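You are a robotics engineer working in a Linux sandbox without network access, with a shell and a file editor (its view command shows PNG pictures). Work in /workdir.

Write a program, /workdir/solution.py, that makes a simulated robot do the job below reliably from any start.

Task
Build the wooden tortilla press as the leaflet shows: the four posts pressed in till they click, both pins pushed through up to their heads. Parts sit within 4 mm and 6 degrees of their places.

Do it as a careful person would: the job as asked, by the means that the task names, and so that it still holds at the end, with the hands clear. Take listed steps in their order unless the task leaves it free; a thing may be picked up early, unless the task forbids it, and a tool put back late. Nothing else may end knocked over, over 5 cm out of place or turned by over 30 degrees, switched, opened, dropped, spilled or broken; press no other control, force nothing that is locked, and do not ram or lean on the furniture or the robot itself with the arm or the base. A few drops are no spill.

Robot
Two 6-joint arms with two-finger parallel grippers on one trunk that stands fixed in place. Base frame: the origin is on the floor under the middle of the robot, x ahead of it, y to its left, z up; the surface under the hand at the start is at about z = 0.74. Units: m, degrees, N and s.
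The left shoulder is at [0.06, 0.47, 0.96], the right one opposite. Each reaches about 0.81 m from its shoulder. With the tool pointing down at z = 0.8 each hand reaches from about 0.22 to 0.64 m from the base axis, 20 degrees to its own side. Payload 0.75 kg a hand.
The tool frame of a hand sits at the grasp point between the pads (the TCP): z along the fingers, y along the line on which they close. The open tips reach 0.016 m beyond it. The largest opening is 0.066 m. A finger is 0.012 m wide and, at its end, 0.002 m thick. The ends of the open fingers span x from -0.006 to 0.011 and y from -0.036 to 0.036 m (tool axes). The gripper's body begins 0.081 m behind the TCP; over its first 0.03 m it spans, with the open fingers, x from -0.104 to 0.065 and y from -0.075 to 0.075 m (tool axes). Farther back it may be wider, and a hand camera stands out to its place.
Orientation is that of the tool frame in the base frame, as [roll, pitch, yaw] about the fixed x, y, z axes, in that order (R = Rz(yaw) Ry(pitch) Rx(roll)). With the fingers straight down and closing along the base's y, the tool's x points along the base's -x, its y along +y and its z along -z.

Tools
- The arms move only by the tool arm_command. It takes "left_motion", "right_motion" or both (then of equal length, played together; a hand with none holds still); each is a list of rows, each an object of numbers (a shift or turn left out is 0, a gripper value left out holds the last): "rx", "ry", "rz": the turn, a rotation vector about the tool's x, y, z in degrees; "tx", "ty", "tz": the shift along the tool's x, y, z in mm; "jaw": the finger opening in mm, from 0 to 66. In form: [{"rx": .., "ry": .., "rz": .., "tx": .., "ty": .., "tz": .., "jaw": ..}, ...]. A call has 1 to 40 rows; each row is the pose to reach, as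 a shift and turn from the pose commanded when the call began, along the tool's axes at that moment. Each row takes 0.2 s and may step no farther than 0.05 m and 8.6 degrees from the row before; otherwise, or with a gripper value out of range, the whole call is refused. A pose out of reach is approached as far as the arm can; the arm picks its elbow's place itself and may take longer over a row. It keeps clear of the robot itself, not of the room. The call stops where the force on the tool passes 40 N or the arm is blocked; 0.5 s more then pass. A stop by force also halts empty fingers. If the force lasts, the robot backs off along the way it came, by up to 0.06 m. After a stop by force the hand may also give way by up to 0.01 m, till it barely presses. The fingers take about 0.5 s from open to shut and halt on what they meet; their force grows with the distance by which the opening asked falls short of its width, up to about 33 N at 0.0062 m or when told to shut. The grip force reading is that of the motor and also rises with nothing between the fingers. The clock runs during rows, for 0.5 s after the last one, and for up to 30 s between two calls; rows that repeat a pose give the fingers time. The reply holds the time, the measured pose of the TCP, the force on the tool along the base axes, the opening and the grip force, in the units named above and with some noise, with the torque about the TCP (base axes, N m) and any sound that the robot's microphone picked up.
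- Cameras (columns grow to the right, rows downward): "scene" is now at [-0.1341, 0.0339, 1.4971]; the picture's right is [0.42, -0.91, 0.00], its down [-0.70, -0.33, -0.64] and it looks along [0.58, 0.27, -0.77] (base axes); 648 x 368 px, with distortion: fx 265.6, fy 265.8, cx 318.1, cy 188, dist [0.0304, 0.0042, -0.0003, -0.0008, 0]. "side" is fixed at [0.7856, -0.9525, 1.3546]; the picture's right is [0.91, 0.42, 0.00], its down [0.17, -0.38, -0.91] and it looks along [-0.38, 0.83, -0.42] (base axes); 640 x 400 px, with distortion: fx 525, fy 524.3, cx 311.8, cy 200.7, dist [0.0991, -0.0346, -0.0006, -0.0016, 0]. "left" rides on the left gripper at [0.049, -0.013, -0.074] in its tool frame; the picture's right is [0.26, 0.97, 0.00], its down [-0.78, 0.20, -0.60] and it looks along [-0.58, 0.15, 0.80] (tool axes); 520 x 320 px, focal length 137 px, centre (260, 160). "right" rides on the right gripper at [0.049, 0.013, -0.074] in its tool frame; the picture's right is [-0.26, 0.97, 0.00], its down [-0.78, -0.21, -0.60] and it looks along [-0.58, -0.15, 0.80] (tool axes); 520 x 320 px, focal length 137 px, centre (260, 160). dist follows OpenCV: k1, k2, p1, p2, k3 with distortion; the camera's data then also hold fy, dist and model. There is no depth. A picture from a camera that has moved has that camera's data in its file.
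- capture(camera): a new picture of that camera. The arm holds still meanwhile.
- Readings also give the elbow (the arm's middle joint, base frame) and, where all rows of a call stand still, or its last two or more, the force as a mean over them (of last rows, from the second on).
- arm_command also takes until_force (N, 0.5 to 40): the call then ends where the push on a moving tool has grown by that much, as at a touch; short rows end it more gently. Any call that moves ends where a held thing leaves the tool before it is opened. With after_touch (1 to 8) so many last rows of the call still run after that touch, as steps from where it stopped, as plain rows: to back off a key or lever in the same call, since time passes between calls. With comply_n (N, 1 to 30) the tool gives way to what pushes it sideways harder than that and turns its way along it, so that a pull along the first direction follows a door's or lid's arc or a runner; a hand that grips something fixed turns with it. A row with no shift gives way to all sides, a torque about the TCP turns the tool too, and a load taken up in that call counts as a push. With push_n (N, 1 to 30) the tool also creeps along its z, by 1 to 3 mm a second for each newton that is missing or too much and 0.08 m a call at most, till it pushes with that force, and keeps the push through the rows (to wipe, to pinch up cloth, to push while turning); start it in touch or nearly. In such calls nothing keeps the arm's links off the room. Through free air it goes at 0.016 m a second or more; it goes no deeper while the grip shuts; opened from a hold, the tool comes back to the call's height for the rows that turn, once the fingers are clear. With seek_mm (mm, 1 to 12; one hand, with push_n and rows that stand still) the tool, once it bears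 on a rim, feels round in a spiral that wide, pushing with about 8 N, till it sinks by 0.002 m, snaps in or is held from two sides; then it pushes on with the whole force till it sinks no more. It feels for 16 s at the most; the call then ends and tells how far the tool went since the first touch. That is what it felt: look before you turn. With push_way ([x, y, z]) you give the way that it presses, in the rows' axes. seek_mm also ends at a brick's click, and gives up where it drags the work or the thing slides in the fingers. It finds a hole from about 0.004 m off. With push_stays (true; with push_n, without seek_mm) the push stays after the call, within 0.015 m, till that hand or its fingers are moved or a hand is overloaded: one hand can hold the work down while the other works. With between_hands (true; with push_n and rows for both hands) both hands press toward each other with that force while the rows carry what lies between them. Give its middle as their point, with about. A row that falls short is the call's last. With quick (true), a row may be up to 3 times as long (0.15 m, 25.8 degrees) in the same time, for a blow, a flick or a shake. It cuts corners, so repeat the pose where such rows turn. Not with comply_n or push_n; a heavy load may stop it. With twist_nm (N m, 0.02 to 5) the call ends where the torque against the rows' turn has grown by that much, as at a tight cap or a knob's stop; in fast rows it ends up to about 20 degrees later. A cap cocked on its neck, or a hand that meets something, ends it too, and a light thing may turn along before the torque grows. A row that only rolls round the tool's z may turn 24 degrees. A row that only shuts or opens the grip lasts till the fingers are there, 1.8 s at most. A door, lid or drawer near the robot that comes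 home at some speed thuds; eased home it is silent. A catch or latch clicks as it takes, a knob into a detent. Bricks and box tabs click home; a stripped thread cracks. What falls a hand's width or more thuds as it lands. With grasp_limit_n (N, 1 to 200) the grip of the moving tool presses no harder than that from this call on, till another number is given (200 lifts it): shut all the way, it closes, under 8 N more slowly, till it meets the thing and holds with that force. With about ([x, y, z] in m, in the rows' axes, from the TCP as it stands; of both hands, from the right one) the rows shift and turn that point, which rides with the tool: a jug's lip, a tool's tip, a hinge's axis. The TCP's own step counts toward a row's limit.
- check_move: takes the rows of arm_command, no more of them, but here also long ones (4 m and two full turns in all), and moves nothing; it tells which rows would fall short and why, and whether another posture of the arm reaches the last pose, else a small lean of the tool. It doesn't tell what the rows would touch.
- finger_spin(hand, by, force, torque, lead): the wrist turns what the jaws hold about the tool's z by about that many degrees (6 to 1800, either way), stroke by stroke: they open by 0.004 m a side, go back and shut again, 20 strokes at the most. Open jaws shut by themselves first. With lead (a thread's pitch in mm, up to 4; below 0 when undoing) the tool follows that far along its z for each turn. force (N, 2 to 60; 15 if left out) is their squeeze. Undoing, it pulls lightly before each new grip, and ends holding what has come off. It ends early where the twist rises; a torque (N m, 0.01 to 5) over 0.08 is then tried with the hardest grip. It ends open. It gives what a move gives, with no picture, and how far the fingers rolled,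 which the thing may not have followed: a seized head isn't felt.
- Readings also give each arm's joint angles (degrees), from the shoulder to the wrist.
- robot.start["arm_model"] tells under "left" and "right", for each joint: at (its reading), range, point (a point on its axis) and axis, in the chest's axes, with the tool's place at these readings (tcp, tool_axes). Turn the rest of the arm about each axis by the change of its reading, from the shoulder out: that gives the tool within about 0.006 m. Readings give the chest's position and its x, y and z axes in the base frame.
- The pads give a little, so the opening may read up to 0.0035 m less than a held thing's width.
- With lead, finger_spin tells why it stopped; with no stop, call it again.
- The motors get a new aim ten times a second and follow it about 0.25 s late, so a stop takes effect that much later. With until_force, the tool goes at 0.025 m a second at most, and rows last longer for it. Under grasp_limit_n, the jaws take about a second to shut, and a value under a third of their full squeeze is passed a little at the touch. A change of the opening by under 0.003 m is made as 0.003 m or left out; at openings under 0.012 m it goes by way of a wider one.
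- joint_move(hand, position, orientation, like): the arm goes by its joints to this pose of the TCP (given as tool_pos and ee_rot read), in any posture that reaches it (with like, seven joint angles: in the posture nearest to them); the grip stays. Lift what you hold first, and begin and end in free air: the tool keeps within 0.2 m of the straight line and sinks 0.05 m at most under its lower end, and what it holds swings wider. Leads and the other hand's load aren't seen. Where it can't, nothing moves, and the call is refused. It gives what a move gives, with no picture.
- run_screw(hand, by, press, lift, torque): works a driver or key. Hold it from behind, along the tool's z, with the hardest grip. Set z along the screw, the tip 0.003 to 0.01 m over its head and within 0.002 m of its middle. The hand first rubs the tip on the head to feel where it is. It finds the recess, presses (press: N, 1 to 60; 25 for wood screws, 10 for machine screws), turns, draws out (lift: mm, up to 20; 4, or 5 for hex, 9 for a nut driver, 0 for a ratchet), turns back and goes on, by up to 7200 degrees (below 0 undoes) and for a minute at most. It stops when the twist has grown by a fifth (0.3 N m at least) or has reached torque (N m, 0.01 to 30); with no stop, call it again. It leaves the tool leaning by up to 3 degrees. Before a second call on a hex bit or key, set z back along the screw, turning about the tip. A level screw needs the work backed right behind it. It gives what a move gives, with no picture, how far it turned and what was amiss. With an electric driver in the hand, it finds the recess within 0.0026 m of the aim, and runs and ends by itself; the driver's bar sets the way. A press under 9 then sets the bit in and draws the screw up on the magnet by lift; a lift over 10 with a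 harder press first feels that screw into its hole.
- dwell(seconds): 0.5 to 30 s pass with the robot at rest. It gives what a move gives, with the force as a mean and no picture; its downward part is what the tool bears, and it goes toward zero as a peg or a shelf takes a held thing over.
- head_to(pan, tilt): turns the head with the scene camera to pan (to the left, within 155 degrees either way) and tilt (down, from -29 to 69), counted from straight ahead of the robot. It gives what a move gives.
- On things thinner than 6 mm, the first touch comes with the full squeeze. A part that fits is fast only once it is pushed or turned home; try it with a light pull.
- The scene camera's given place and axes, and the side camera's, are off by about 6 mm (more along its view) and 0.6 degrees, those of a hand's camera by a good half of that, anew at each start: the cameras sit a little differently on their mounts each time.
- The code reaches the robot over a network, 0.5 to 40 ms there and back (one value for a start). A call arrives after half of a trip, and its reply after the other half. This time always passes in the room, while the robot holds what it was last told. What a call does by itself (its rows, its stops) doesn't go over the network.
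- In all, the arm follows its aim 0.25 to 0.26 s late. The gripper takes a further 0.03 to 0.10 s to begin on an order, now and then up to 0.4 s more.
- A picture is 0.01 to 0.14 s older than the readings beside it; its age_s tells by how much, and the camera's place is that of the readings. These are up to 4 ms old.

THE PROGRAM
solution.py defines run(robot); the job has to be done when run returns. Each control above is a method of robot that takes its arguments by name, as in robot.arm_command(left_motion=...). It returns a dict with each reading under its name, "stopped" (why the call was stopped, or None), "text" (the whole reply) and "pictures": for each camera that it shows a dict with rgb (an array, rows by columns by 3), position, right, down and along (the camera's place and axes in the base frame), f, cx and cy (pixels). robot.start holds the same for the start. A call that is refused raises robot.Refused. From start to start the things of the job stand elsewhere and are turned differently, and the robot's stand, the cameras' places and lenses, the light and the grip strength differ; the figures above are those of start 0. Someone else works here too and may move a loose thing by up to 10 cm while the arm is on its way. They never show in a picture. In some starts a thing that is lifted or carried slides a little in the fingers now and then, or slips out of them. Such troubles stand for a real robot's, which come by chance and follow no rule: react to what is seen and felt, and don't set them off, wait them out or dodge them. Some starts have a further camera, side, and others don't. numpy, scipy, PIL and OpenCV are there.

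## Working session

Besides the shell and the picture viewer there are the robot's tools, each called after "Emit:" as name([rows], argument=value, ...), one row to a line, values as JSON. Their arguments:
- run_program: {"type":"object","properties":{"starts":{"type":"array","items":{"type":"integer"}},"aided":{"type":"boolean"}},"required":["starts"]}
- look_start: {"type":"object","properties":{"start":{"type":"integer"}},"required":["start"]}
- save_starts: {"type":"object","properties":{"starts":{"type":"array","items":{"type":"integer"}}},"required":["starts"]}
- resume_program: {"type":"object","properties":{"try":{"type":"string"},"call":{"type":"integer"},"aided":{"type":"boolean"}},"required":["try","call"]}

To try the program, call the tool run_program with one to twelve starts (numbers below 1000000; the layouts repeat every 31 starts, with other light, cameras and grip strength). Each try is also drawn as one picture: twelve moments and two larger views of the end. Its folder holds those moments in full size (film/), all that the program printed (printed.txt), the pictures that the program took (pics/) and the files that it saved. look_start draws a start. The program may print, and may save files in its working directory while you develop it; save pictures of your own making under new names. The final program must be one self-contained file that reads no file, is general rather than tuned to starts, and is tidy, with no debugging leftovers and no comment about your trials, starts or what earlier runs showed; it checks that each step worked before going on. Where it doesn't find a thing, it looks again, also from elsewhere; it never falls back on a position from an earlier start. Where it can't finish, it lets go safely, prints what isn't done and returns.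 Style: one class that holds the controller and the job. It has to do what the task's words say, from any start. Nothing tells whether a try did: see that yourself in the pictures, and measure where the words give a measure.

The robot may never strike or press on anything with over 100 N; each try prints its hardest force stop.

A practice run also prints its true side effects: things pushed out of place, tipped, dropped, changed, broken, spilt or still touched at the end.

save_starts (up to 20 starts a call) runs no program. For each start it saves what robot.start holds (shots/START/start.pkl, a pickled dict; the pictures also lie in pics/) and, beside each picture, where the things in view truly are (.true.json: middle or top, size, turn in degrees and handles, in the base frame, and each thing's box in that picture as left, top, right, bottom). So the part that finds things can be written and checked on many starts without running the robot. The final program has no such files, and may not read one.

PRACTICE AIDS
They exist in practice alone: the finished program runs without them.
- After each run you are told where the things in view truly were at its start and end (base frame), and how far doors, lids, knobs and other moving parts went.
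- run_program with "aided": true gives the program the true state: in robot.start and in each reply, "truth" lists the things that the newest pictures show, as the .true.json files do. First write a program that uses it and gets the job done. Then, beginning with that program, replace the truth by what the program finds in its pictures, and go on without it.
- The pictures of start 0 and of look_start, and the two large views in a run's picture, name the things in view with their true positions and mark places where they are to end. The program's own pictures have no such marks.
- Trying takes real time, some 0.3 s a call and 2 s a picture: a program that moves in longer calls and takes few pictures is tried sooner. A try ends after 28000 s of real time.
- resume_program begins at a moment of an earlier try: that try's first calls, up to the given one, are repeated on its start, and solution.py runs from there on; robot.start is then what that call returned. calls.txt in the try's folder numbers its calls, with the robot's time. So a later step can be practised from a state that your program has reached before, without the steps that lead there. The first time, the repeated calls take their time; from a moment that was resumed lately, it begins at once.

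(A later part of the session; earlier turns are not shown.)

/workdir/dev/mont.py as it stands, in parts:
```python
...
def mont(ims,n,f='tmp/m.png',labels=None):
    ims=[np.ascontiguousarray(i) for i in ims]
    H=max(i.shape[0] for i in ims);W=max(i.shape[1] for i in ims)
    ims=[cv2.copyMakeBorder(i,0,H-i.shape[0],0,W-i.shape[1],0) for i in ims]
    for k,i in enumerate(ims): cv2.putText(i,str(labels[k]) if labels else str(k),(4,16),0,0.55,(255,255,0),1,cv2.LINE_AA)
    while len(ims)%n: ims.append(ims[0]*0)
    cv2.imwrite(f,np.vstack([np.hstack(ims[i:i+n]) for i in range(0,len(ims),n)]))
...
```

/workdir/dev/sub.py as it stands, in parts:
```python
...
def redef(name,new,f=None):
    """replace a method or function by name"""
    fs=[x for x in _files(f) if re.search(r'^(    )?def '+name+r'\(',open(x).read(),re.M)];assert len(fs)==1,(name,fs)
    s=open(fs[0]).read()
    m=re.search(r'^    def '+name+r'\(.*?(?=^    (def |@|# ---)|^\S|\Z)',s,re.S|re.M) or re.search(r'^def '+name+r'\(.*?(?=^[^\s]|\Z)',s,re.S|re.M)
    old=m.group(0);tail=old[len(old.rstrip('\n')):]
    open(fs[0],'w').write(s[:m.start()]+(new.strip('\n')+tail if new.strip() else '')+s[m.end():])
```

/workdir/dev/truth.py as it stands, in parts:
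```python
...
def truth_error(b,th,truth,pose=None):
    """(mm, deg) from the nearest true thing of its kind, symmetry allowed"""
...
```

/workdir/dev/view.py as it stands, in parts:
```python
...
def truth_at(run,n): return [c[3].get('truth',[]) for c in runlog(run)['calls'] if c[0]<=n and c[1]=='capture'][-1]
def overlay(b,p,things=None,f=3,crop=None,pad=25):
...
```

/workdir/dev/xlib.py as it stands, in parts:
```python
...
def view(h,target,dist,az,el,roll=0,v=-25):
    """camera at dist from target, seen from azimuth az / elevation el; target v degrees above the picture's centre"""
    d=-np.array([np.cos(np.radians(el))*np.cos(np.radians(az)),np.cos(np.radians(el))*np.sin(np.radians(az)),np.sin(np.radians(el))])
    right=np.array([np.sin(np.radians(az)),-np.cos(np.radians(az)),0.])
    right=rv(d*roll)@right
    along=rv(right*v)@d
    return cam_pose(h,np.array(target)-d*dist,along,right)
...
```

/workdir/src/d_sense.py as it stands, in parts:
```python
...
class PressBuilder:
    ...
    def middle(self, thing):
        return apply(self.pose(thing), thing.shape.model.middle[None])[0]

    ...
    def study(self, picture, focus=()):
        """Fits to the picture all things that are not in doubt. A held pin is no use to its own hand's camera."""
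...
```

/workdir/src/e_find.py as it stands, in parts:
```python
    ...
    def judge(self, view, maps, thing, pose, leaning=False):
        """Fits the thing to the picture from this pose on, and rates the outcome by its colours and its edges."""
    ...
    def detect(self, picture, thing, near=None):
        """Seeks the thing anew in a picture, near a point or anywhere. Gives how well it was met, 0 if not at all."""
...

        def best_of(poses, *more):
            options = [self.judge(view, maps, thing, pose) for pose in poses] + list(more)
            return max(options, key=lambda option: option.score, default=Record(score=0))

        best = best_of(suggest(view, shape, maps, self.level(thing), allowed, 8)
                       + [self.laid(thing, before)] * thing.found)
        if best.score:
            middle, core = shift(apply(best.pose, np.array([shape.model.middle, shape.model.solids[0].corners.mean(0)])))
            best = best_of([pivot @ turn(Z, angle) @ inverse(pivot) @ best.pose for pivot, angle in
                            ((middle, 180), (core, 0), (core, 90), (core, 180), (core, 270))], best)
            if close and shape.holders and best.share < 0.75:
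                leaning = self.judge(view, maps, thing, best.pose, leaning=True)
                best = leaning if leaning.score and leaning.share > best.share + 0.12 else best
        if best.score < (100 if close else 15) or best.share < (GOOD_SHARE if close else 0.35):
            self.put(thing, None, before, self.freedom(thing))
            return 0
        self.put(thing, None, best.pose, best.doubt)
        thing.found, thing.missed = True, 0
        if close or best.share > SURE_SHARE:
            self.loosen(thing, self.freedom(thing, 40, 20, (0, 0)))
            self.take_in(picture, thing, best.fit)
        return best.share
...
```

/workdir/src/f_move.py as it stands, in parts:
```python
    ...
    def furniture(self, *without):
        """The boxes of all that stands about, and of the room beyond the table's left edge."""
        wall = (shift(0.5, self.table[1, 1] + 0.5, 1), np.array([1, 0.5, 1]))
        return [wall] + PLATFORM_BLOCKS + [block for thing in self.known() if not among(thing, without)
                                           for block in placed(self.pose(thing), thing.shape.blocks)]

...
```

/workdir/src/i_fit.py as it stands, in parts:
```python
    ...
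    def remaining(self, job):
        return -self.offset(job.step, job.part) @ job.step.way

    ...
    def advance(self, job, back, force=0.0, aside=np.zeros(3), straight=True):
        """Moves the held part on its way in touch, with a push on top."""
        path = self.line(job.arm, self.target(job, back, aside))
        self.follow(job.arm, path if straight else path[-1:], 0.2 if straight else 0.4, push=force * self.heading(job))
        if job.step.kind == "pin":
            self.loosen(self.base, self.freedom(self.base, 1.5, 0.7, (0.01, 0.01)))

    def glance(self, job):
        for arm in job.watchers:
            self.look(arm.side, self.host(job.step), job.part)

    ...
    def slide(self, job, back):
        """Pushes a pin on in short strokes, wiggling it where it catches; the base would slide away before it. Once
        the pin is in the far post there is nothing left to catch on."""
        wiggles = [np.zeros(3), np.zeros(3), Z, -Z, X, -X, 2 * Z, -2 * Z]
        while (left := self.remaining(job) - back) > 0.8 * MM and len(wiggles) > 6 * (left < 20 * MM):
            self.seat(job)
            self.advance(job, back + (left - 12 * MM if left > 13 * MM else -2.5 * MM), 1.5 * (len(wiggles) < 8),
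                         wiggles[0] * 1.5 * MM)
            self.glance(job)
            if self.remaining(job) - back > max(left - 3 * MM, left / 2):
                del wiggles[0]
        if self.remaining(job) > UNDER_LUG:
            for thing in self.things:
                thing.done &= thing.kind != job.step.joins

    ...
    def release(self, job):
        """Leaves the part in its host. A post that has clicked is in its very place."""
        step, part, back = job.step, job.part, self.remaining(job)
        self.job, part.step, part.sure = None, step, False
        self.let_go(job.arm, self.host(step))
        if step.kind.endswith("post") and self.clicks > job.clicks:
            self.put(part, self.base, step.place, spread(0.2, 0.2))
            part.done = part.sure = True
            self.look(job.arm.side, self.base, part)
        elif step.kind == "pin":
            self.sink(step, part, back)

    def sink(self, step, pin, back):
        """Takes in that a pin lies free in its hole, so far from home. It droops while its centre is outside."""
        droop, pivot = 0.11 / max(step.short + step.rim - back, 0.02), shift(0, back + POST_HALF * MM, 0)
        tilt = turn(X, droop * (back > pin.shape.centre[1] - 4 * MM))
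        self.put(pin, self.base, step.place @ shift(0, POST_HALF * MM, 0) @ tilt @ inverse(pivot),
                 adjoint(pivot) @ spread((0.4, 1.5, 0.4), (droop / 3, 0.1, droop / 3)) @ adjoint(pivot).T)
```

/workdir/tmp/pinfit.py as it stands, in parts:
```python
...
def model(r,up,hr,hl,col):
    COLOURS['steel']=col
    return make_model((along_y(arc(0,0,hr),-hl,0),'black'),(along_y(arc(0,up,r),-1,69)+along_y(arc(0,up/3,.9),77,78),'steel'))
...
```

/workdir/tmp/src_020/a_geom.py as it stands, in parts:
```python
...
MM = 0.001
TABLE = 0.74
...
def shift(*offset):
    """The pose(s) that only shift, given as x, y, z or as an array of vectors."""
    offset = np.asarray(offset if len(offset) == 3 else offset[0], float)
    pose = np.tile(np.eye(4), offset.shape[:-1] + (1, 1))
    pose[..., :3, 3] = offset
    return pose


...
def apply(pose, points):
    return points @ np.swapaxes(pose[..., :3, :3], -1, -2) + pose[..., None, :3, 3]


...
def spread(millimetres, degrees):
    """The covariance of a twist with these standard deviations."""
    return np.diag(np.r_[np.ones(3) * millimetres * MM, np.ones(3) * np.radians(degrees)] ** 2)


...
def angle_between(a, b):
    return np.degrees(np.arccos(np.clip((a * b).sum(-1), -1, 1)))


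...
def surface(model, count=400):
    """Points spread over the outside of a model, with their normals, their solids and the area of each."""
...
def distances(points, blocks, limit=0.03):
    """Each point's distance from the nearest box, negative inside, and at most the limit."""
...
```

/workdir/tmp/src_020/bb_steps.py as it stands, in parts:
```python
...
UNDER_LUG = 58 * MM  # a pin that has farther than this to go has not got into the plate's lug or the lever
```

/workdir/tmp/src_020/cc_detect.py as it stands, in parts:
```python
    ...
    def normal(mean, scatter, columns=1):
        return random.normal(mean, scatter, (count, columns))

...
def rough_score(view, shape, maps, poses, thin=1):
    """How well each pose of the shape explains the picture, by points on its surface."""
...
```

```bash
cd /workdir; cat > tmp/ed.py <<'E'
from dev.sub import *
sub('''        if self.remaining(job) > UNDER_LUG:''','''        if not back and len(wiggles) > 6 and -1 * MM < left < 20 * MM:
            self.advance(job, -2.5 * MM, 1.5)
            self.glance(job)
        if self.remaining(job) > UNDER_LUG:''')
sub("spread((0.4, 1.5, 0.4), (droop / 3","spread((0.4, 2.5, 0.4), (droop / 3")
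sub("            self.sink(step, part, back)\n","            self.sink(step, part, max(back, 0))\n")
sub('''                leaning = self.judge(view, maps, thing, best.pose, leaning=True)
                best = leaning if leaning.score and leaning.share > best.share + 0.12 else best
''','''                leaning = max((self.judge(view, maps, thing, pose, leaning=True)
                               for pose in leanings(view, shape, maps, best.pose)), key=lambda option: option.score)
                best = leaning if leaning.score > best.score and leaning.share > best.share + 0.12 else best
''')
s=open('/workdir/src/cc_detect.py').read().rstrip('\n')
s+='''


def leanings(view, shape, maps, pose, count=6):
    """The pose, and the likeliest ones along the same line of sight in which the shape leans on something."""
    random, eye = np.random.default_rng(0), view.camera[:3, 3]
    poses = pose[None] @ shift(shape.model.middle)
    for keep, tries, degrees, scatter in ((40, 4000, 45, 0.3), (20, 80, 12, 0.12), (count, 80, 5, 0.04)):
        poses = np.repeat(poses, tries, 0)
        turns = Rotation.from_rotvec(random.normal(0, degrees, (len(poses), 3)), degrees=True).as_matrix()
        poses[:, :3, :3] = turns @ poses[:, :3, :3]
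        rays = poses[:, :3, 3] + random.normal(0, scatter * shape.model.radius, (len(poses), 3)) - eye
        heights = TABLE - ((shape.model.corners - shape.model.middle) @ poses[:, 2, :3].T).min(0)
        poses[:, :3, 3] = eye + rays * ((heights - eye[2]) / rays[:, 2])[:, None]
        score = rough_score(view, shape, maps, poses @ shift(-shape.model.middle), 3)
        best = score.reshape(keep if len(poses) == tries else -1, tries if len(poses) > tries else -1)
        index = best.argmax(1) + np.arange(len(best)) * best.shape[1]
        poses = poses[index[np.argsort(-score[index])[:keep]]]
    return [pose, *poses @ shift(-shape.model.middle)]
'''
open('/workdir/src/cc_detect.py','w').write(s)
E
./py tmp/ed.py; ./mk
cat > tmp/a.py <<'E'
from dev.view import *
import time
run='020_start58';ims=[];labs=[]
for n in (240,242,244,246,248,258,260,265,267,269,271,273):
    b,p,_=at(run,n);b.study(p)
    t=[t for t in b.things if t.kind=='short post' and t.parent is None][0]
    t0=time.time();r=b.detect(p,t,b.middle(t))
    print(n,'%.2f'%r,b.middle(t)*1e3,'tilt %.0f'%angle_between(b.pose(t)[:3,2],Z),truth_error(b,t,truth_at(run,n)) if 'truth_error' in globals() else '','%.1fs'%(time.time()-t0))
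    ims.append(overlay(b,p,[t],3,(140,110)));labs.append(str(n))
print([t for t in truth_at(run,240) if 'short' in t['name']])
mont(ims,3,labels=labs)
E
./py tmp/a.py
```

```text
240 0.49 [263.5 339.8 747.2] tilt 90 (np.float64(28.01023116396737), np.float64(89.04292361200304)) 4.6s
242 0.00 [263.2 339.9 747.2] tilt 90 (np.float64(27.85588732880648), np.float64(88.83976141531745)) 2.5s
244 0.00 [263.2 339.9 747.2] tilt 90 (np.float64(27.855935556656448), np.float64(88.83976418033419)) 1.4s
246 0.95 [252.6 346.1 765.6] tilt 41 (np.float64(8.622857617535903), np.float64(5.6337968157816)) 1.7s
248 0.72 [260.4 344.4 770.8] tilt 0 (np.float64(17.264945112558525), np.float64(46.17675932667864)) 2.0s
258 0.50 [266.8 364.1 752.1] tilt 90 (np.float64(31.74561258415487), np.float64(67.53347006017796)) 1.7s
260 0.00 [260.3 344.4 770.8] tilt 0 (np.float64(17.23236611173596), np.float64(46.16819890851797)) 1.7s
265 0.63 [253.4 345.8 770.9] tilt 0 (np.float64(10.64373681046298), np.float64(45.8950760546136)) 1.8s
267 0.00 [262.7 345.9 770.8] tilt 0 (np.float64(19.316451850249756), np.float64(46.38730465585105)) 1.7s
269 0.47 [261.7 350.9 770.8] tilt 0 (np.float64(18.768000358863603), np.float64(46.11660564142592)) 1.8s
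271 0.00 [261.7 350.9 770.8] tilt 0 (np.float64(18.737765971548693), np.float64(46.11487225023635)) 1.7s
273 0.00 [261.7 350.9 770.8] tilt 0 (np.float64(18.737764946290724), np.float64(46.114872251448006)) 0.9s
[{'name': 'short post', 'centre': [0.287, 0.289, 0.777], 'size': [0.03, 0.015, 0.062], 'yaw': 177.0, 'tilt': 0, 'foot_top_z': [0.746, 0.808]}, {'name': 'short post', 'centre': [0.244, 0.347, 0.766], 'size': [0.03, 0.015, 0.062], 'yaw': -3.0, 'tilt': 46, 'foot_top_z': [0.733, 0.798]}]
```

View /workdir/tmp/m.png

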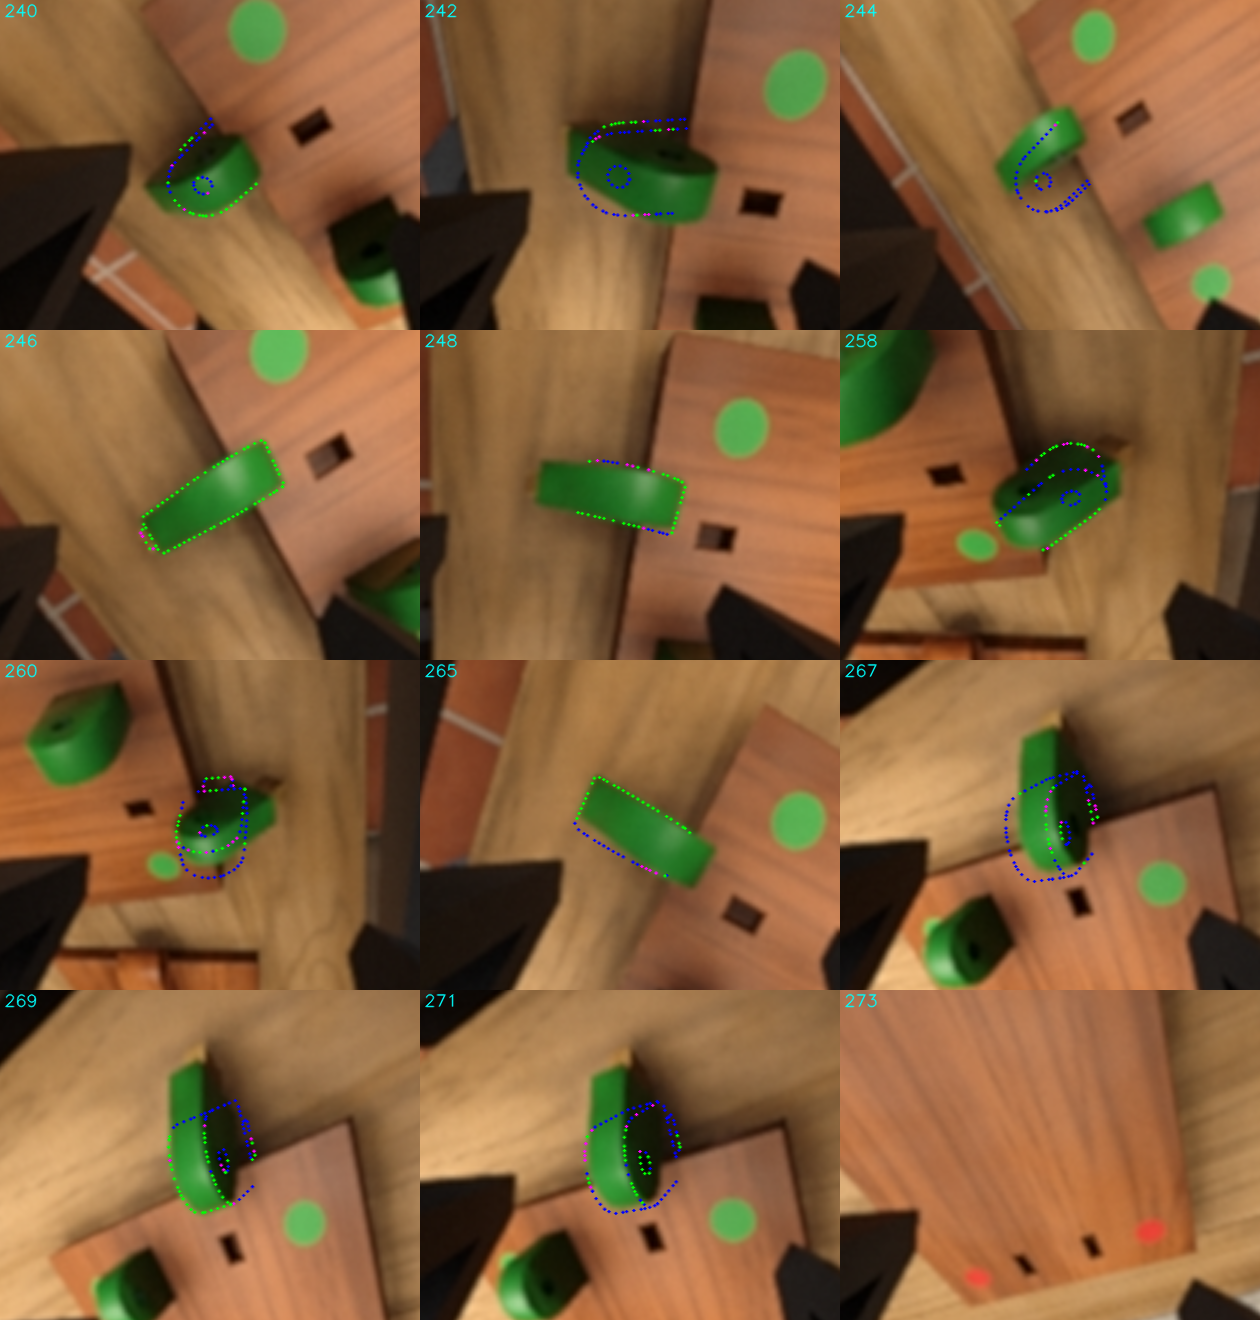

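```bash
cd /workdir; cat > tmp/ed.py <<'E'
from dev.sub import *
redef('leanings','''
def leanings(view, shape, maps, near, blocks, count=6):
    """The likeliest poses near a point in which the shape has a corner on the table and leans on one of the boxes."""
    random, eye, corners = np.random.default_rng(0), view.camera[:3, 3], shape.model.corners - shape.model.middle
    poses = shift(np.tile(near, (600, 1)))
    poses[:, :3, :3] = Rotation.random(len(poses), random_state=0).as_matrix()
    for keep, tries, degrees, scatter in ((150, 8, 12, 0.3), (50, 20, 12, 0.15), (20, 40, 7, 0.08), (count, 60, 4, 0.04)):
        noise = random.normal(size=(len(poses), tries, 6)) * np.linspace(0, 1, tries)[:, None] ** 0.5
        poses, noise = np.repeat(poses, tries, 0), noise.reshape(-1, 6)
        poses[:, :3, :3] = Rotation.from_rotvec(degrees * noise[:, 3:], degrees=True).as_matrix() @ poses[:, :3, :3]
        rays = poses[:, :3, 3] + scatter * shape.model.radius * noise[:, :3] - eye
        heights = TABLE - (corners @ poses[:, 2, :3].T).min(0)
        poses[:, :3, 3] = eye + rays * ((heights - eye[2]) / rays[:, 2])[:, None]
        own = poses @ shift(-shape.model.middle)
        gaps = distances(apply(own, shape.surface.points[::6]), blocks).min(1)
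        score = rough_score(view, shape, maps, own, 3) / (1 + (gaps / (scatter * 0.1)) ** 2)
        index = score.reshape(-1, tries).argmax(1) + np.arange(0, len(score), tries)
        poses = poses[index[np.argsort(-score[index])[:keep]]]
    return list(poses @ shift(-shape.model.middle))
''')
sub('''                leaning = max((self.judge(view, maps, thing, pose, leaning=True)
                               for pose in leanings(view, shape, maps, best.pose)), key=lambda option: option.score)
                best = leaning if leaning.score > best.score and leaning.share > best.share + 0.12 else best
''','''                poses = leanings(view, shape, maps, middle[:3, 3], self.furniture(thing))
                leaning = best_of([best.pose] + poses, leaning=True)
                best = leaning if leaning.score > best.score and leaning.share > best.share + 0.12 else best
''')
sub('''        def best_of(poses, *more):
            options = [self.judge(view, maps, thing, pose) for pose in poses] + list(more)''','''        def best_of(poses, *more, leaning=False):
            options = [self.judge(view, maps, thing, pose, leaning) for pose in poses] + list(more)''')
E
./py tmp/ed.py; ./mk
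cat > tmp/a.py <<'E'
from dev.view import *
import time
run='020_start58';ims=[];labs=[]
J=PressBuilder.judge
def judge(s,view,maps,thing,pose,leaning=False):
    r=J(s,view,maps,thing,pose,leaning)
    if leaning and os.environ.get('V'):
        p=r.pose if hasattr(r,'pose') else pose
        print('     lean tilt %.0f -> %.0f score %.0f share %.2f sunk %.1f gap %.1f'%(angle_between(pose[:3,2],Z),angle_between(p[:3,2],Z),r.score,getattr(r,'share',0),(TABLE-apply(p,thing.shape.model.corners)[:,2].min())*1e3,distances(apply(p,thing.shape.skin),s.furniture(thing)).min()*1e3))
    return r
PressBuilder.judge=judge
for n in (240,242,244,246,248,258,260,265,267,269,271):
    b,p,_=at(run,n);b.study(p)
    t=[t for t in b.things if t.kind=='short post' and t.parent is None][0]
    t0=time.time();r=b.detect(p,t,b.middle(t))
    print(n,'%.2f'%r,b.middle(t)*1e3,'tilt %.0f'%angle_between(b.pose(t)[:3,2],Z),'%.0fmm %.0fd'%truth_error(b,t,truth_at(run,n)),'%.1fs'%(time.time()-t0))
    ims.append(overlay(b,p,[t],3,(140,110)));labs.append(str(n))
mont(ims,3,labels=labs)
E
V=1 ./py tmp/a.py
```

```text
     lean tilt 90 -> 92 score 0 share 0.48 sunk 2.5 gap -10.8
     lean tilt 20 -> 20 score 477 share 0.49 sunk 1.0 gap -0.1
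     lean tilt 18 -> 16 score 326 share 0.38 sunk -0.2 gap -2.8
     lean tilt 17 -> 20 score 168 share 0.27 sunk 1.3 gap -0.8
     lean tilt 19 -> 16 score 501 share 0.54 sunk 1.5 gap -2.5
     lean tilt 25 -> 23 score 131 share 0.23 sunk -0.8 gap -4.2
     lean tilt 35 -> 34 score 449 share 0.48 sunk 1.0 gap 1.1
240 0.49 [263.5 339.8 747.2] tilt 90 28mm 89d 4.2s
     lean tilt 0 -> 7 score 0 share 0.67 sunk 3.0 gap -4.2
     lean tilt 11 -> 18 score 265 share 0.31 sunk 1.8 gap 1.6
     lean tilt 17 -> 16 score 350 share 0.48 sunk -1.3 gap -3.2
     lean tilt 15 -> 14 score 428 share 0.51 sunk -1.2 gap -3.1
     lean tilt 66 -> 46 score 0 share 0.68 sunk 7.7 gap -0.5
     lean tilt 55 -> 47 score 0 share 0.84 sunk 4.7 gap -0.7
     lean tilt 13 -> 9 score 717 share 0.66 sunk -2.0 gap -4.2
242 0.66 [259.6 348.1 773.8] tilt 9 17mm 39d 3.2s
     lean tilt 0 -> 2 score 332 share 0.45 sunk 1.1 gap -6.2
     lean tilt 61 -> 47 score 0 share 0.71 sunk 8.2 gap 0.4
     lean tilt 37 -> 41 score 0 share 0.78 sunk 1.2 gap 3.7
     lean tilt 39 -> 41 score 0 share 0.75 sunk 0.9 gap 3.9
     lean tilt 12 -> 12 score 456 share 0.53 sunk 0.8 gap -2.5
     lean tilt 53 -> 45 score 0 share 0.79 sunk 6.2 gap -0.1
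     lean tilt 9 -> 11 score 229 share 0.31 sunk 1.1 gap -0.2
244 0.00 [263.2 339.9 747.2] tilt 90 28mm 89d 1.7s
     lean tilt 90 -> 75 score 1222 share 0.69 sunk -0.5 gap -7.7
     lean tilt 56 -> 45 score 0 share 0.89 sunk 3.8 gap -1.4
     lean tilt 61 -> 56 score 1177 share 0.64 sunk 1.2 gap -1.0
     lean tilt 53 -> 43 score 2126 share 0.98 sunk 2.3 gap 1.0
     lean tilt 51 -> 43 score 1970 share 0.94 sunk 2.5 gap 1.1
     lean tilt 51 -> 42 score 2107 share 0.98 sunk 2.4 gap 1.4
     lean tilt 50 -> 43 score 2049 share 0.96 sunk 2.5 gap 1.1
246 0.98 [253.  346.4 765.4] tilt 43 9mm 4d 1.7s
     lean tilt 0 -> 6 score 0 share 0.81 sunk 6.4 gap -5.0
     lean tilt 52 -> 45 score 0 share 0.89 sunk 4.3 gap -1.4
     lean tilt 67 -> 69 score 1329 share 0.74 sunk 0.0 gap -8.0
     lean tilt 51 -> 42 score 0 share 0.98 sunk 2.8 gap 1.4
     lean tilt 39 -> 40 score 0 share 0.95 sunk 2.3 gap 3.2
     lean tilt 41 -> 39 score 0 share 0.93 sunk 2.2 gap 3.5
     lean tilt 36 -> 39 score 0 share 0.96 sunk 2.2 gap 3.9
248 0.72 [260.4 344.4 770.8] tilt 0 17mm 46d 1.8s
     lean tilt 90 -> 89 score 0 share 0.37 sunk 4.2 gap -10.2
     lean tilt 54 -> 46 score 0 share 0.88 sunk 5.5 gap -1.2
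     lean tilt 54 -> 47 score 0 share 0.89 sunk 5.6 gap -1.2
     lean tilt 66 -> 61 score 791 share 0.61 sunk 1.3 gap -3.0
     lean tilt 65 -> 69 score 237 share 0.41 sunk -5.1 gap -1.7
     lean tilt 14 -> 19 score 386 share 0.47 sunk -2.3 gap 2.5
     lean tilt 46 -> 43 score 0 share 0.71 sunk 3.7 gap -0.5
258 0.61 [252.5 349.6 760.1] tilt 58 11mm 14d 1.9s
     lean tilt 90 -> 91 score 186 share 0.35 sunk 0.9 gap -10.4
     lean tilt 55 -> 47 score 0 share 0.83 sunk 4.3 gap -2.1
     lean tilt 65 -> 66 score 535 share 0.61 sunk -0.4 gap -6.0
     lean tilt 5 -> 11 score 136 share 0.28 sunk 1.0 gap 2.6
     lean tilt 59 -> 70 score 239 share 0.50 sunk -4.0 gap -2.6
     lean tilt 13 -> 28 score 0 share 0.59 sunk 1.4 gap 4.1
     lean tilt 7 -> 12 score 339 share 0.49 sunk -0.4 gap -3.8
260 0.61 [251.9 349.3 760.4] tilt 64 10mm 21d 1.7s
     lean tilt 0 -> 2 score 1056 share 0.72 sunk 1.3 gap 1.4
     lean tilt 51 -> 46 score 0 share 0.92 sunk 5.0 gap -0.5
     lean tilt 64 -> 54 score 1503 share 0.85 sunk 0.4 gap 0.2
     lean tilt 62 -> 45 score 0 share 0.98 sunk 4.4 gap -0.9
     lean tilt 51 -> 44 score 0 share 1.00 sunk 3.6 gap -0.3
     lean tilt 34 -> 42 score 0 share 1.00 sunk 2.6 gap 1.5
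     lean tilt 64 -> 45 score 0 share 0.98 sunk 4.4 gap -0.8
265 0.85 [252.5 348.  764.2] tilt 48 9mm 4d 2.0s
     lean tilt 90 -> 91 score 576 share 0.43 sunk 0.0 gap -9.2
     lean tilt 52 -> 45 score 0 share 0.87 sunk 5.7 gap -1.1
     lean tilt 50 -> 46 score 0 share 0.87 sunk 5.4 gap -1.3
     lean tilt 53 -> 46 score 0 share 0.88 sunk 5.8 gap -1.2
     lean tilt 52 -> 46 score 0 share 0.85 sunk 5.5 gap -1.2
     lean tilt 44 -> 43 score 0 share 0.82 sunk 4.4 gap -0.7
     lean tilt 126 -> 118 score 494 share 0.41 sunk -0.9 gap -4.5
267 0.00 [262.7 345.9 770.8] tilt 0 19mm 46d 1.9s
     lean tilt 0 -> 3 score 0 share 0.57 sunk 3.3 gap -6.4
     lean tilt 47 -> 43 score 0 share 0.81 sunk 4.2 gap -0.6
     lean tilt 40 -> 42 score 0 share 0.74 sunk 3.3 gap 0.9
     lean tilt 47 -> 43 score 0 share 0.77 sunk 4.3 gap -0.6
     lean tilt 136 -> 129 score 308 share 0.34 sunk 0.3 gap -0.2
     lean tilt 64 -> 46 score 0 share 0.80 sunk 5.9 gap -0.8
     lean tilt 37 -> 42 score 0 share 0.76 sunk 3.1 gap 1.3
269 0.47 [261.7 350.9 770.8] tilt 0 19mm 46d 2.0s
     lean tilt 90 -> 90 score 524 share 0.42 sunk -0.3 gap -9.1
     lean tilt 53 -> 45 score 0 share 0.82 sunk 5.2 gap -1.1
     lean tilt 51 -> 45 score 0 share 0.83 sunk 5.1 gap -1.2
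     lean tilt 52 -> 45 score 0 share 0.79 sunk 4.9 gap -1.2
     lean tilt 50 -> 45 score 0 share 0.84 sunk 5.7 gap -1.1
     lean tilt 49 -> 44 score 0 share 0.80 sunk 4.7 gap -1.1
     lean tilt 34 -> 42 score 0 share 0.80 sunk 3.8 gap 0.3
271 0.00 [261.7 350.9 770.8] tilt 0 19mm 46d 1.8s
```

```bash
cd /workdir && wc -l src/*.py && cat src/cc_detect.py
```

```text
   268 src/a_geom.py
   220 src/b_shapes.py
    28 src/bb_steps.py
   205 src/c_vision.py
   179 src/cc_detect.py
   287 src/d_sense.py
   207 src/e_find.py
   189 src/f_move.py
   139 src/g_plan.py
   167 src/h_hands.py
   120 src/hh_drag.py
   277 src/i_fit.py
   101 src/j_job.py
  2387 total


COLOUR_CELLS = (66, 190, 110)


def within(bounds, places, margin=0.0):
    return ((places[..., :2] > bounds[0] - margin) & (places[..., :2] < bounds[1] + margin)).all(-1)


def find_table(picture, camera):
    """The lowest and highest x and y of the table: the first long, straight edges on the way out from its middle.
    Its far edge is out of reach."""
    def edge(way, start, end, span):
        values = np.arange(start, end, 0.004)
        spots = TABLE * Z + values[:, None, None] * way + np.linspace(*span, 80)[:, None] * np.abs(np.cross(Z, way))
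        pixels = project(picture, apply(inverse(camera), spots)).astype(np.float32)
        seen = features(cv2.remap(picture["rgb"].astype(np.float32), pixels, None, cv2.INTER_LINEAR))
        steps = seen[5:] - seen[:-5]
        steps = np.percentile((steps * unit(np.median(steps, 1, keepdims=True))).sum(2), 25, axis=1)
        first = np.argmax(np.r_[steps[:-1] > 0.05, True])
        return (values[first + steps[first:first + 5].argmax()] + 0.01) * way.sum()

    return np.array([[edge(-X, -0.33, -0.14, (-0.25, 0.6)), edge(-Y, 0.15, 0.7, (0.3, 0.8))],
                     [0.86, edge(Y, 0.5, 1.05, (0.3, 0.8))]])


def pixel_rays(picture):
    """The way that each pixel looks, in the camera's frame."""
    height, width = picture["rgb"].shape[:2]
    pixels = np.stack(np.meshgrid(np.arange(width), np.arange(height)), -1).reshape(-1, 1, 2) + 0.5
    matrix = np.array([[picture["f"], 0, picture["cx"]], [0, picture.get("fy", picture["f"]), picture["cy"]], [0, 0, 1]])
    flat = cv2.undistortPoints(pixels, matrix, np.array(picture.get("dist", [0.0] * 5)))[:, 0]
    return unit(np.c_[flat, np.ones(len(flat))])


def evened(picture, table):
    """The features of all pixels, with the light evened out by those that should show the table."""
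    rgb, wanted = picture["rgb"].astype(np.float32) + 1, np.array(COLOURS["table"], np.float32)
    table = table.reshape(rgb.shape[:2])
    light = np.median(rgb[table] if table.sum() > 300 else rgb.reshape(-1, 3), 0)
    for scatter in ((0.12, 0.06, 0.06), (0.05, 0.03, 0.018)):
        miss = (features(rgb * wanted / light) - features(wanted)) / scatter
        weight = (table * np.exp(-0.5 * (miss ** 2).sum(2)))[..., None]
        sums = cv2.GaussianBlur(np.dstack([rgb * weight + light / 100, weight + 0.01]).astype(np.float32), (0, 0), 22)
        light = sums[..., :3] / sums[..., 3:]
    return features(rgb * wanted / light).reshape(-1, 3).astype(np.float32)


def colour_cells(seen):
    return np.ravel_multi_index(((seen - [0.9, -1.4, -0.3]) / 0.02).astype(int).T, COLOUR_CELLS, mode="clip")


@lru_cache(None)
def likelihood(colour, upward):
    """How likely each cell of features is on a face of this colour, in chance shade, glare and overexposure."""
    random, count = np.random.default_rng(0), 200000

    def either(chance, usual, rare):
        return np.where(random.random((count, 1)) < chance, rare, usual)

    def normal(mean, scatter, columns=1):
        return random.normal(mean, scatter, (count, columns))

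    shade = either(0.25 if upward else 0.85, normal(0.02, 0.1), normal(-0.6, 0.35))
    looks = colour * np.exp(shade * (1 + normal(1, 0.25) * [0, 0.25, 0.7]) + normal(0, 0.01 + (np.ptp(colour) / max(colour)) ** 3 / 8, 3))
    glare = either(0.3 if upward else 0.1, normal(0, 1500), normal(0, 100) ** 2) * np.exp(2 * shade)
    looks = np.minimum(np.sqrt(np.maximum(looks ** 2 + glare, 25)), normal(255, 35) * normal(1, 0.06, 3))
    mirrored = COLOURS["table"] * np.exp(shade * random.random((count, 1)))
    looks += either(0.3 if upward else 0.6, 0, np.abs(normal(0, 0.25))) * (mirrored - looks) + normal(0, 1.5, 3)
    cells = np.bincount(colour_cells(features(looks.clip(0))), minlength=np.prod(COLOUR_CELLS)).reshape(COLOUR_CELLS)
    return (gaussian_filter(cells.astype(np.float32), 0.6).ravel() / (count * 0.02 ** 3) + 0.01).astype(np.float16)


def read_view(picture, camera, scene, bounds):
    """What is left to explain in a picture: for each pixel its ray, how far off the scene lies there, its colour, and
    how likely that colour is for the scene."""
    rays = pixel_rays(picture) @ camera[:3, :3].T
    hit = cast(scene, camera[:3, 3], rays)
    spots = camera[:3, 3] + rays * hit.depth[:, None]
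    table = (hit.thing < 0) & within(bounds, spots, -0.015)
    seen, usual = evened(picture, table), np.zeros(len(rays), np.float32)
    cells, codes = colour_cells(seen), (hit.colour @ [2 ** 17, 2 ** 9, 2] + (hit.normal[:, 2] > 0.3)).astype(int)
    for code, first in zip(*np.unique(codes, return_index=True)):
        usual[codes == code] = likelihood(tuple(hit.colour[first]), code % 2)[cells[codes == code]]
    miss = seen - features(np.array(COLOURS["table"], np.float32))
    plain = miss[table & (norm(miss / [0.08, 0.06, 0.04], axis=1) < 1)]
    grain = (plain.T @ plain + 0.01 * np.eye(3)) / (len(plain) + 30)
    bare = np.exp(-0.5 * (miss @ np.linalg.inv(grain) * miss).sum(1)) / np.sqrt(np.linalg.det(2 * np.pi * grain))
    usual = np.where(hit.thing < 0, 0.3 * likelihood(COLOURS["table"], False)[cells] + bare, usual)
    odd = np.isin(hit.colour[:, 2], [COLOURS["paper"][2], COLOURS["robot"][2]]).reshape(picture["rgb"].shape[:2])
    trusted = within(bounds, spots, -0.005) > cv2.dilate(odd.astype(np.uint8), np.ones((9, 9))).ravel()
    return Record(picture=picture, camera=camera, rays=rays, depth=hit.depth, cells=cells, usual=usual + 0.1,
                  most=np.where(trusted, 3, 0.2))


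def evidence(view, model):
    """For each solid, its sides and its top, how much each pixel speaks for it. Paper may be printed on."""
    maps = {colour: [np.log(likelihood(colour, upward)[view.cells] / view.usual)
                     .clip(-1 if colour == COLOURS["paper"] else -3, view.most) for upward in (False, True)]
            for colour in set(map(tuple, model.colours))}
    return np.array([maps[tuple(colour)] for colour in model.colours], np.float32)


def rough_score(view, shape, maps, poses, thin=1):
    """How well each pose of the shape explains the picture, by points on its surface."""
    samples, relative = shape.surface, (inverse(view.camera) @ poses).astype(np.float32)
    points = apply(relative, samples.points[::thin].astype(np.float32))
    points[..., 2] = np.maximum(points[..., 2], 0.02)
    facing = -np.einsum("hnc,hnc->hn", points, samples.normals[::thin] @ np.swapaxes(relative[:, :3, :3], 1, 2))
    pixels = project(view.picture, points) + 0.5
    index = np.where(in_frame(view.picture, pixels, 0), pixels.astype(int) @ [1, view.picture["rgb"].shape[1]], -1)
    shows = (facing > 0) & (index >= 0) & (norm(points, axis=2) < view.depth[index] + 0.005)
    upward = (poses[:, 2, :3] @ samples.normals[::thin].T > 0.3).astype(int)
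    area = facing / points[..., 2] ** 3 * samples.area * thin * view.picture["f"] ** 2
    return (maps[samples.solids[::thin], upward, index] * area * shows).sum(1)


def exact_score(view, model, maps, pose):
    """How well the model explains the picture, pixel by pixel."""
    middle = apply(pose, model.middle[None])[0] - view.camera[:3, 3]
    near = np.flatnonzero(middle @ middle - np.maximum(view.rays @ middle, 0) ** 2 < model.radius ** 2)
    hit = cast([(model, pose)], view.camera[:3, 3], view.rays[near])
    shows = (hit.thing == 0) & (hit.depth < view.depth[near] + 0.005)
    return maps[hit.solid, (hit.normal[:, 2] > 0.3).astype(int), near][shows].sum()


def suggest(view, shape, maps, level, allowed, count):
    """The likeliest poses in which the shape lies about, unlike each other. The function level gives the height of
    what lies under places, and allowed tells where it may be."""
    random, eye = np.random.default_rng(0), view.camera[:3, 3]

    def lying(ways, places):
        return shift(np.c_[places[:, :2], level(places)]) @ turn(Z, places[:, 2]) @ shape.lies[ways]

    spots = eye + view.rays * (view.depth - 0.02)[:, None]
    chance = cv2.blur(maps[0].max(0).reshape(view.picture["rgb"].shape[:2]), (3, 3)).ravel().clip(0) ** 3
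    chance *= allowed(spots, shape.model.radius) * (spots[:, 2] < TABLE + 0.05 + shape.model.radius)
    if not chance.any():
        return []
    seeds = random.choice(len(chance), 5000, p=chance / chance.sum(dtype=float))
    ways, places = random.integers(len(shape.lies), size=len(seeds)), np.c_[spots[seeds, :2], random.random(len(seeds)) * 360]
    own = random.choice(shape.surface.points[shape.surface.solids == 0], len(seeds))
    own = apply(lying(ways, places), own[:, None])[:, 0]
    places[:, :2] += (eye + view.rays[seeds] * ((own[:, 2] - eye[2]) / np.minimum(view.rays[seeds, 2], -0.01))[:, None] - own)[:, :2]
    size, extents = shape.model.radius, np.ptp(apply(shape.lies, shape.model.corners), axis=1)
    extents[:, 2] = 70 * extents[:, :2].min(1) / extents[:, :2].max(1)
    for thin, keep, scale in ((4, 120, 0.4), (3, 60, 0.25), (2, 40, 0.15), (1, 25, 0.1), (1, 20, 0.05), (1, count, 0)):
        score = rough_score(view, shape, maps, lying(ways, places), thin)
        score[~allowed(places, 0)] = 0
        kept, free = [], score > 0
        while free.any() and len(kept) < keep:
            kept.append(np.argmax(score * free))
            apart = places - places[kept[-1]]
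            free &= (ways != ways[kept[-1]]) | (norm(apart[:, :2], axis=1) > size / 2) | (np.cos(np.radians(apart[:, 2])) < 0.85)
        if not kept or not scale:
            return list(lying(ways[kept], places[kept])) if kept else []
        noise = random.normal(size=(len(kept), 25, 3)) * np.linspace(0, 1, 25)[:, None] ** 2 * extents[ways[kept], None]
        noise = apply(turn(Z, places[kept, 2]), scale * noise)
        ways, places = np.repeat(ways[kept], 25), (places[kept][:, None] + noise).reshape(-1, 3)


def leanings(view, shape, maps, near, blocks, count=6):
    """The likeliest poses near a point in which the shape has a corner on the table and leans on one of the boxes."""
    random, eye, corners = np.random.default_rng(0), view.camera[:3, 3], shape.model.corners - shape.model.middle
    poses = shift(np.tile(near, (600, 1)))
    poses[:, :3, :3] = Rotation.random(len(poses), random_state=0).as_matrix()
    for keep, tries, degrees, scatter in ((150, 8, 12, 0.3), (50, 20, 12, 0.15), (20, 40, 7, 0.08), (count, 60, 4, 0.04)):
        noise = random.normal(size=(len(poses), tries, 6)) * np.linspace(0, 1, tries)[:, None] ** 0.5
        poses, noise = np.repeat(poses, tries, 0), noise.reshape(-1, 6)
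        poses[:, :3, :3] = Rotation.from_rotvec(degrees * noise[:, 3:], degrees=True).as_matrix() @ poses[:, :3, :3]
        rays = poses[:, :3, 3] + scatter * shape.model.radius * noise[:, :3] - eye
        heights = TABLE - (corners @ poses[:, 2, :3].T).min(0)
        poses[:, :3, 3] = eye + rays * ((heights - eye[2]) / rays[:, 2])[:, None]
        own = poses @ shift(-shape.model.middle)
        gaps = distances(apply(own, shape.surface.points[::6]), blocks).min(1)
        score = rough_score(view, shape, maps, own, 3) / (1 + (gaps / (scatter * 0.1)) ** 2)
        index = score.reshape(-1, tries).argmax(1) + np.arange(0, len(score), tries)
        poses = poses[index[np.argsort(-score[index])[:keep]]]
    return list(poses @ shift(-shape.model.middle))
```

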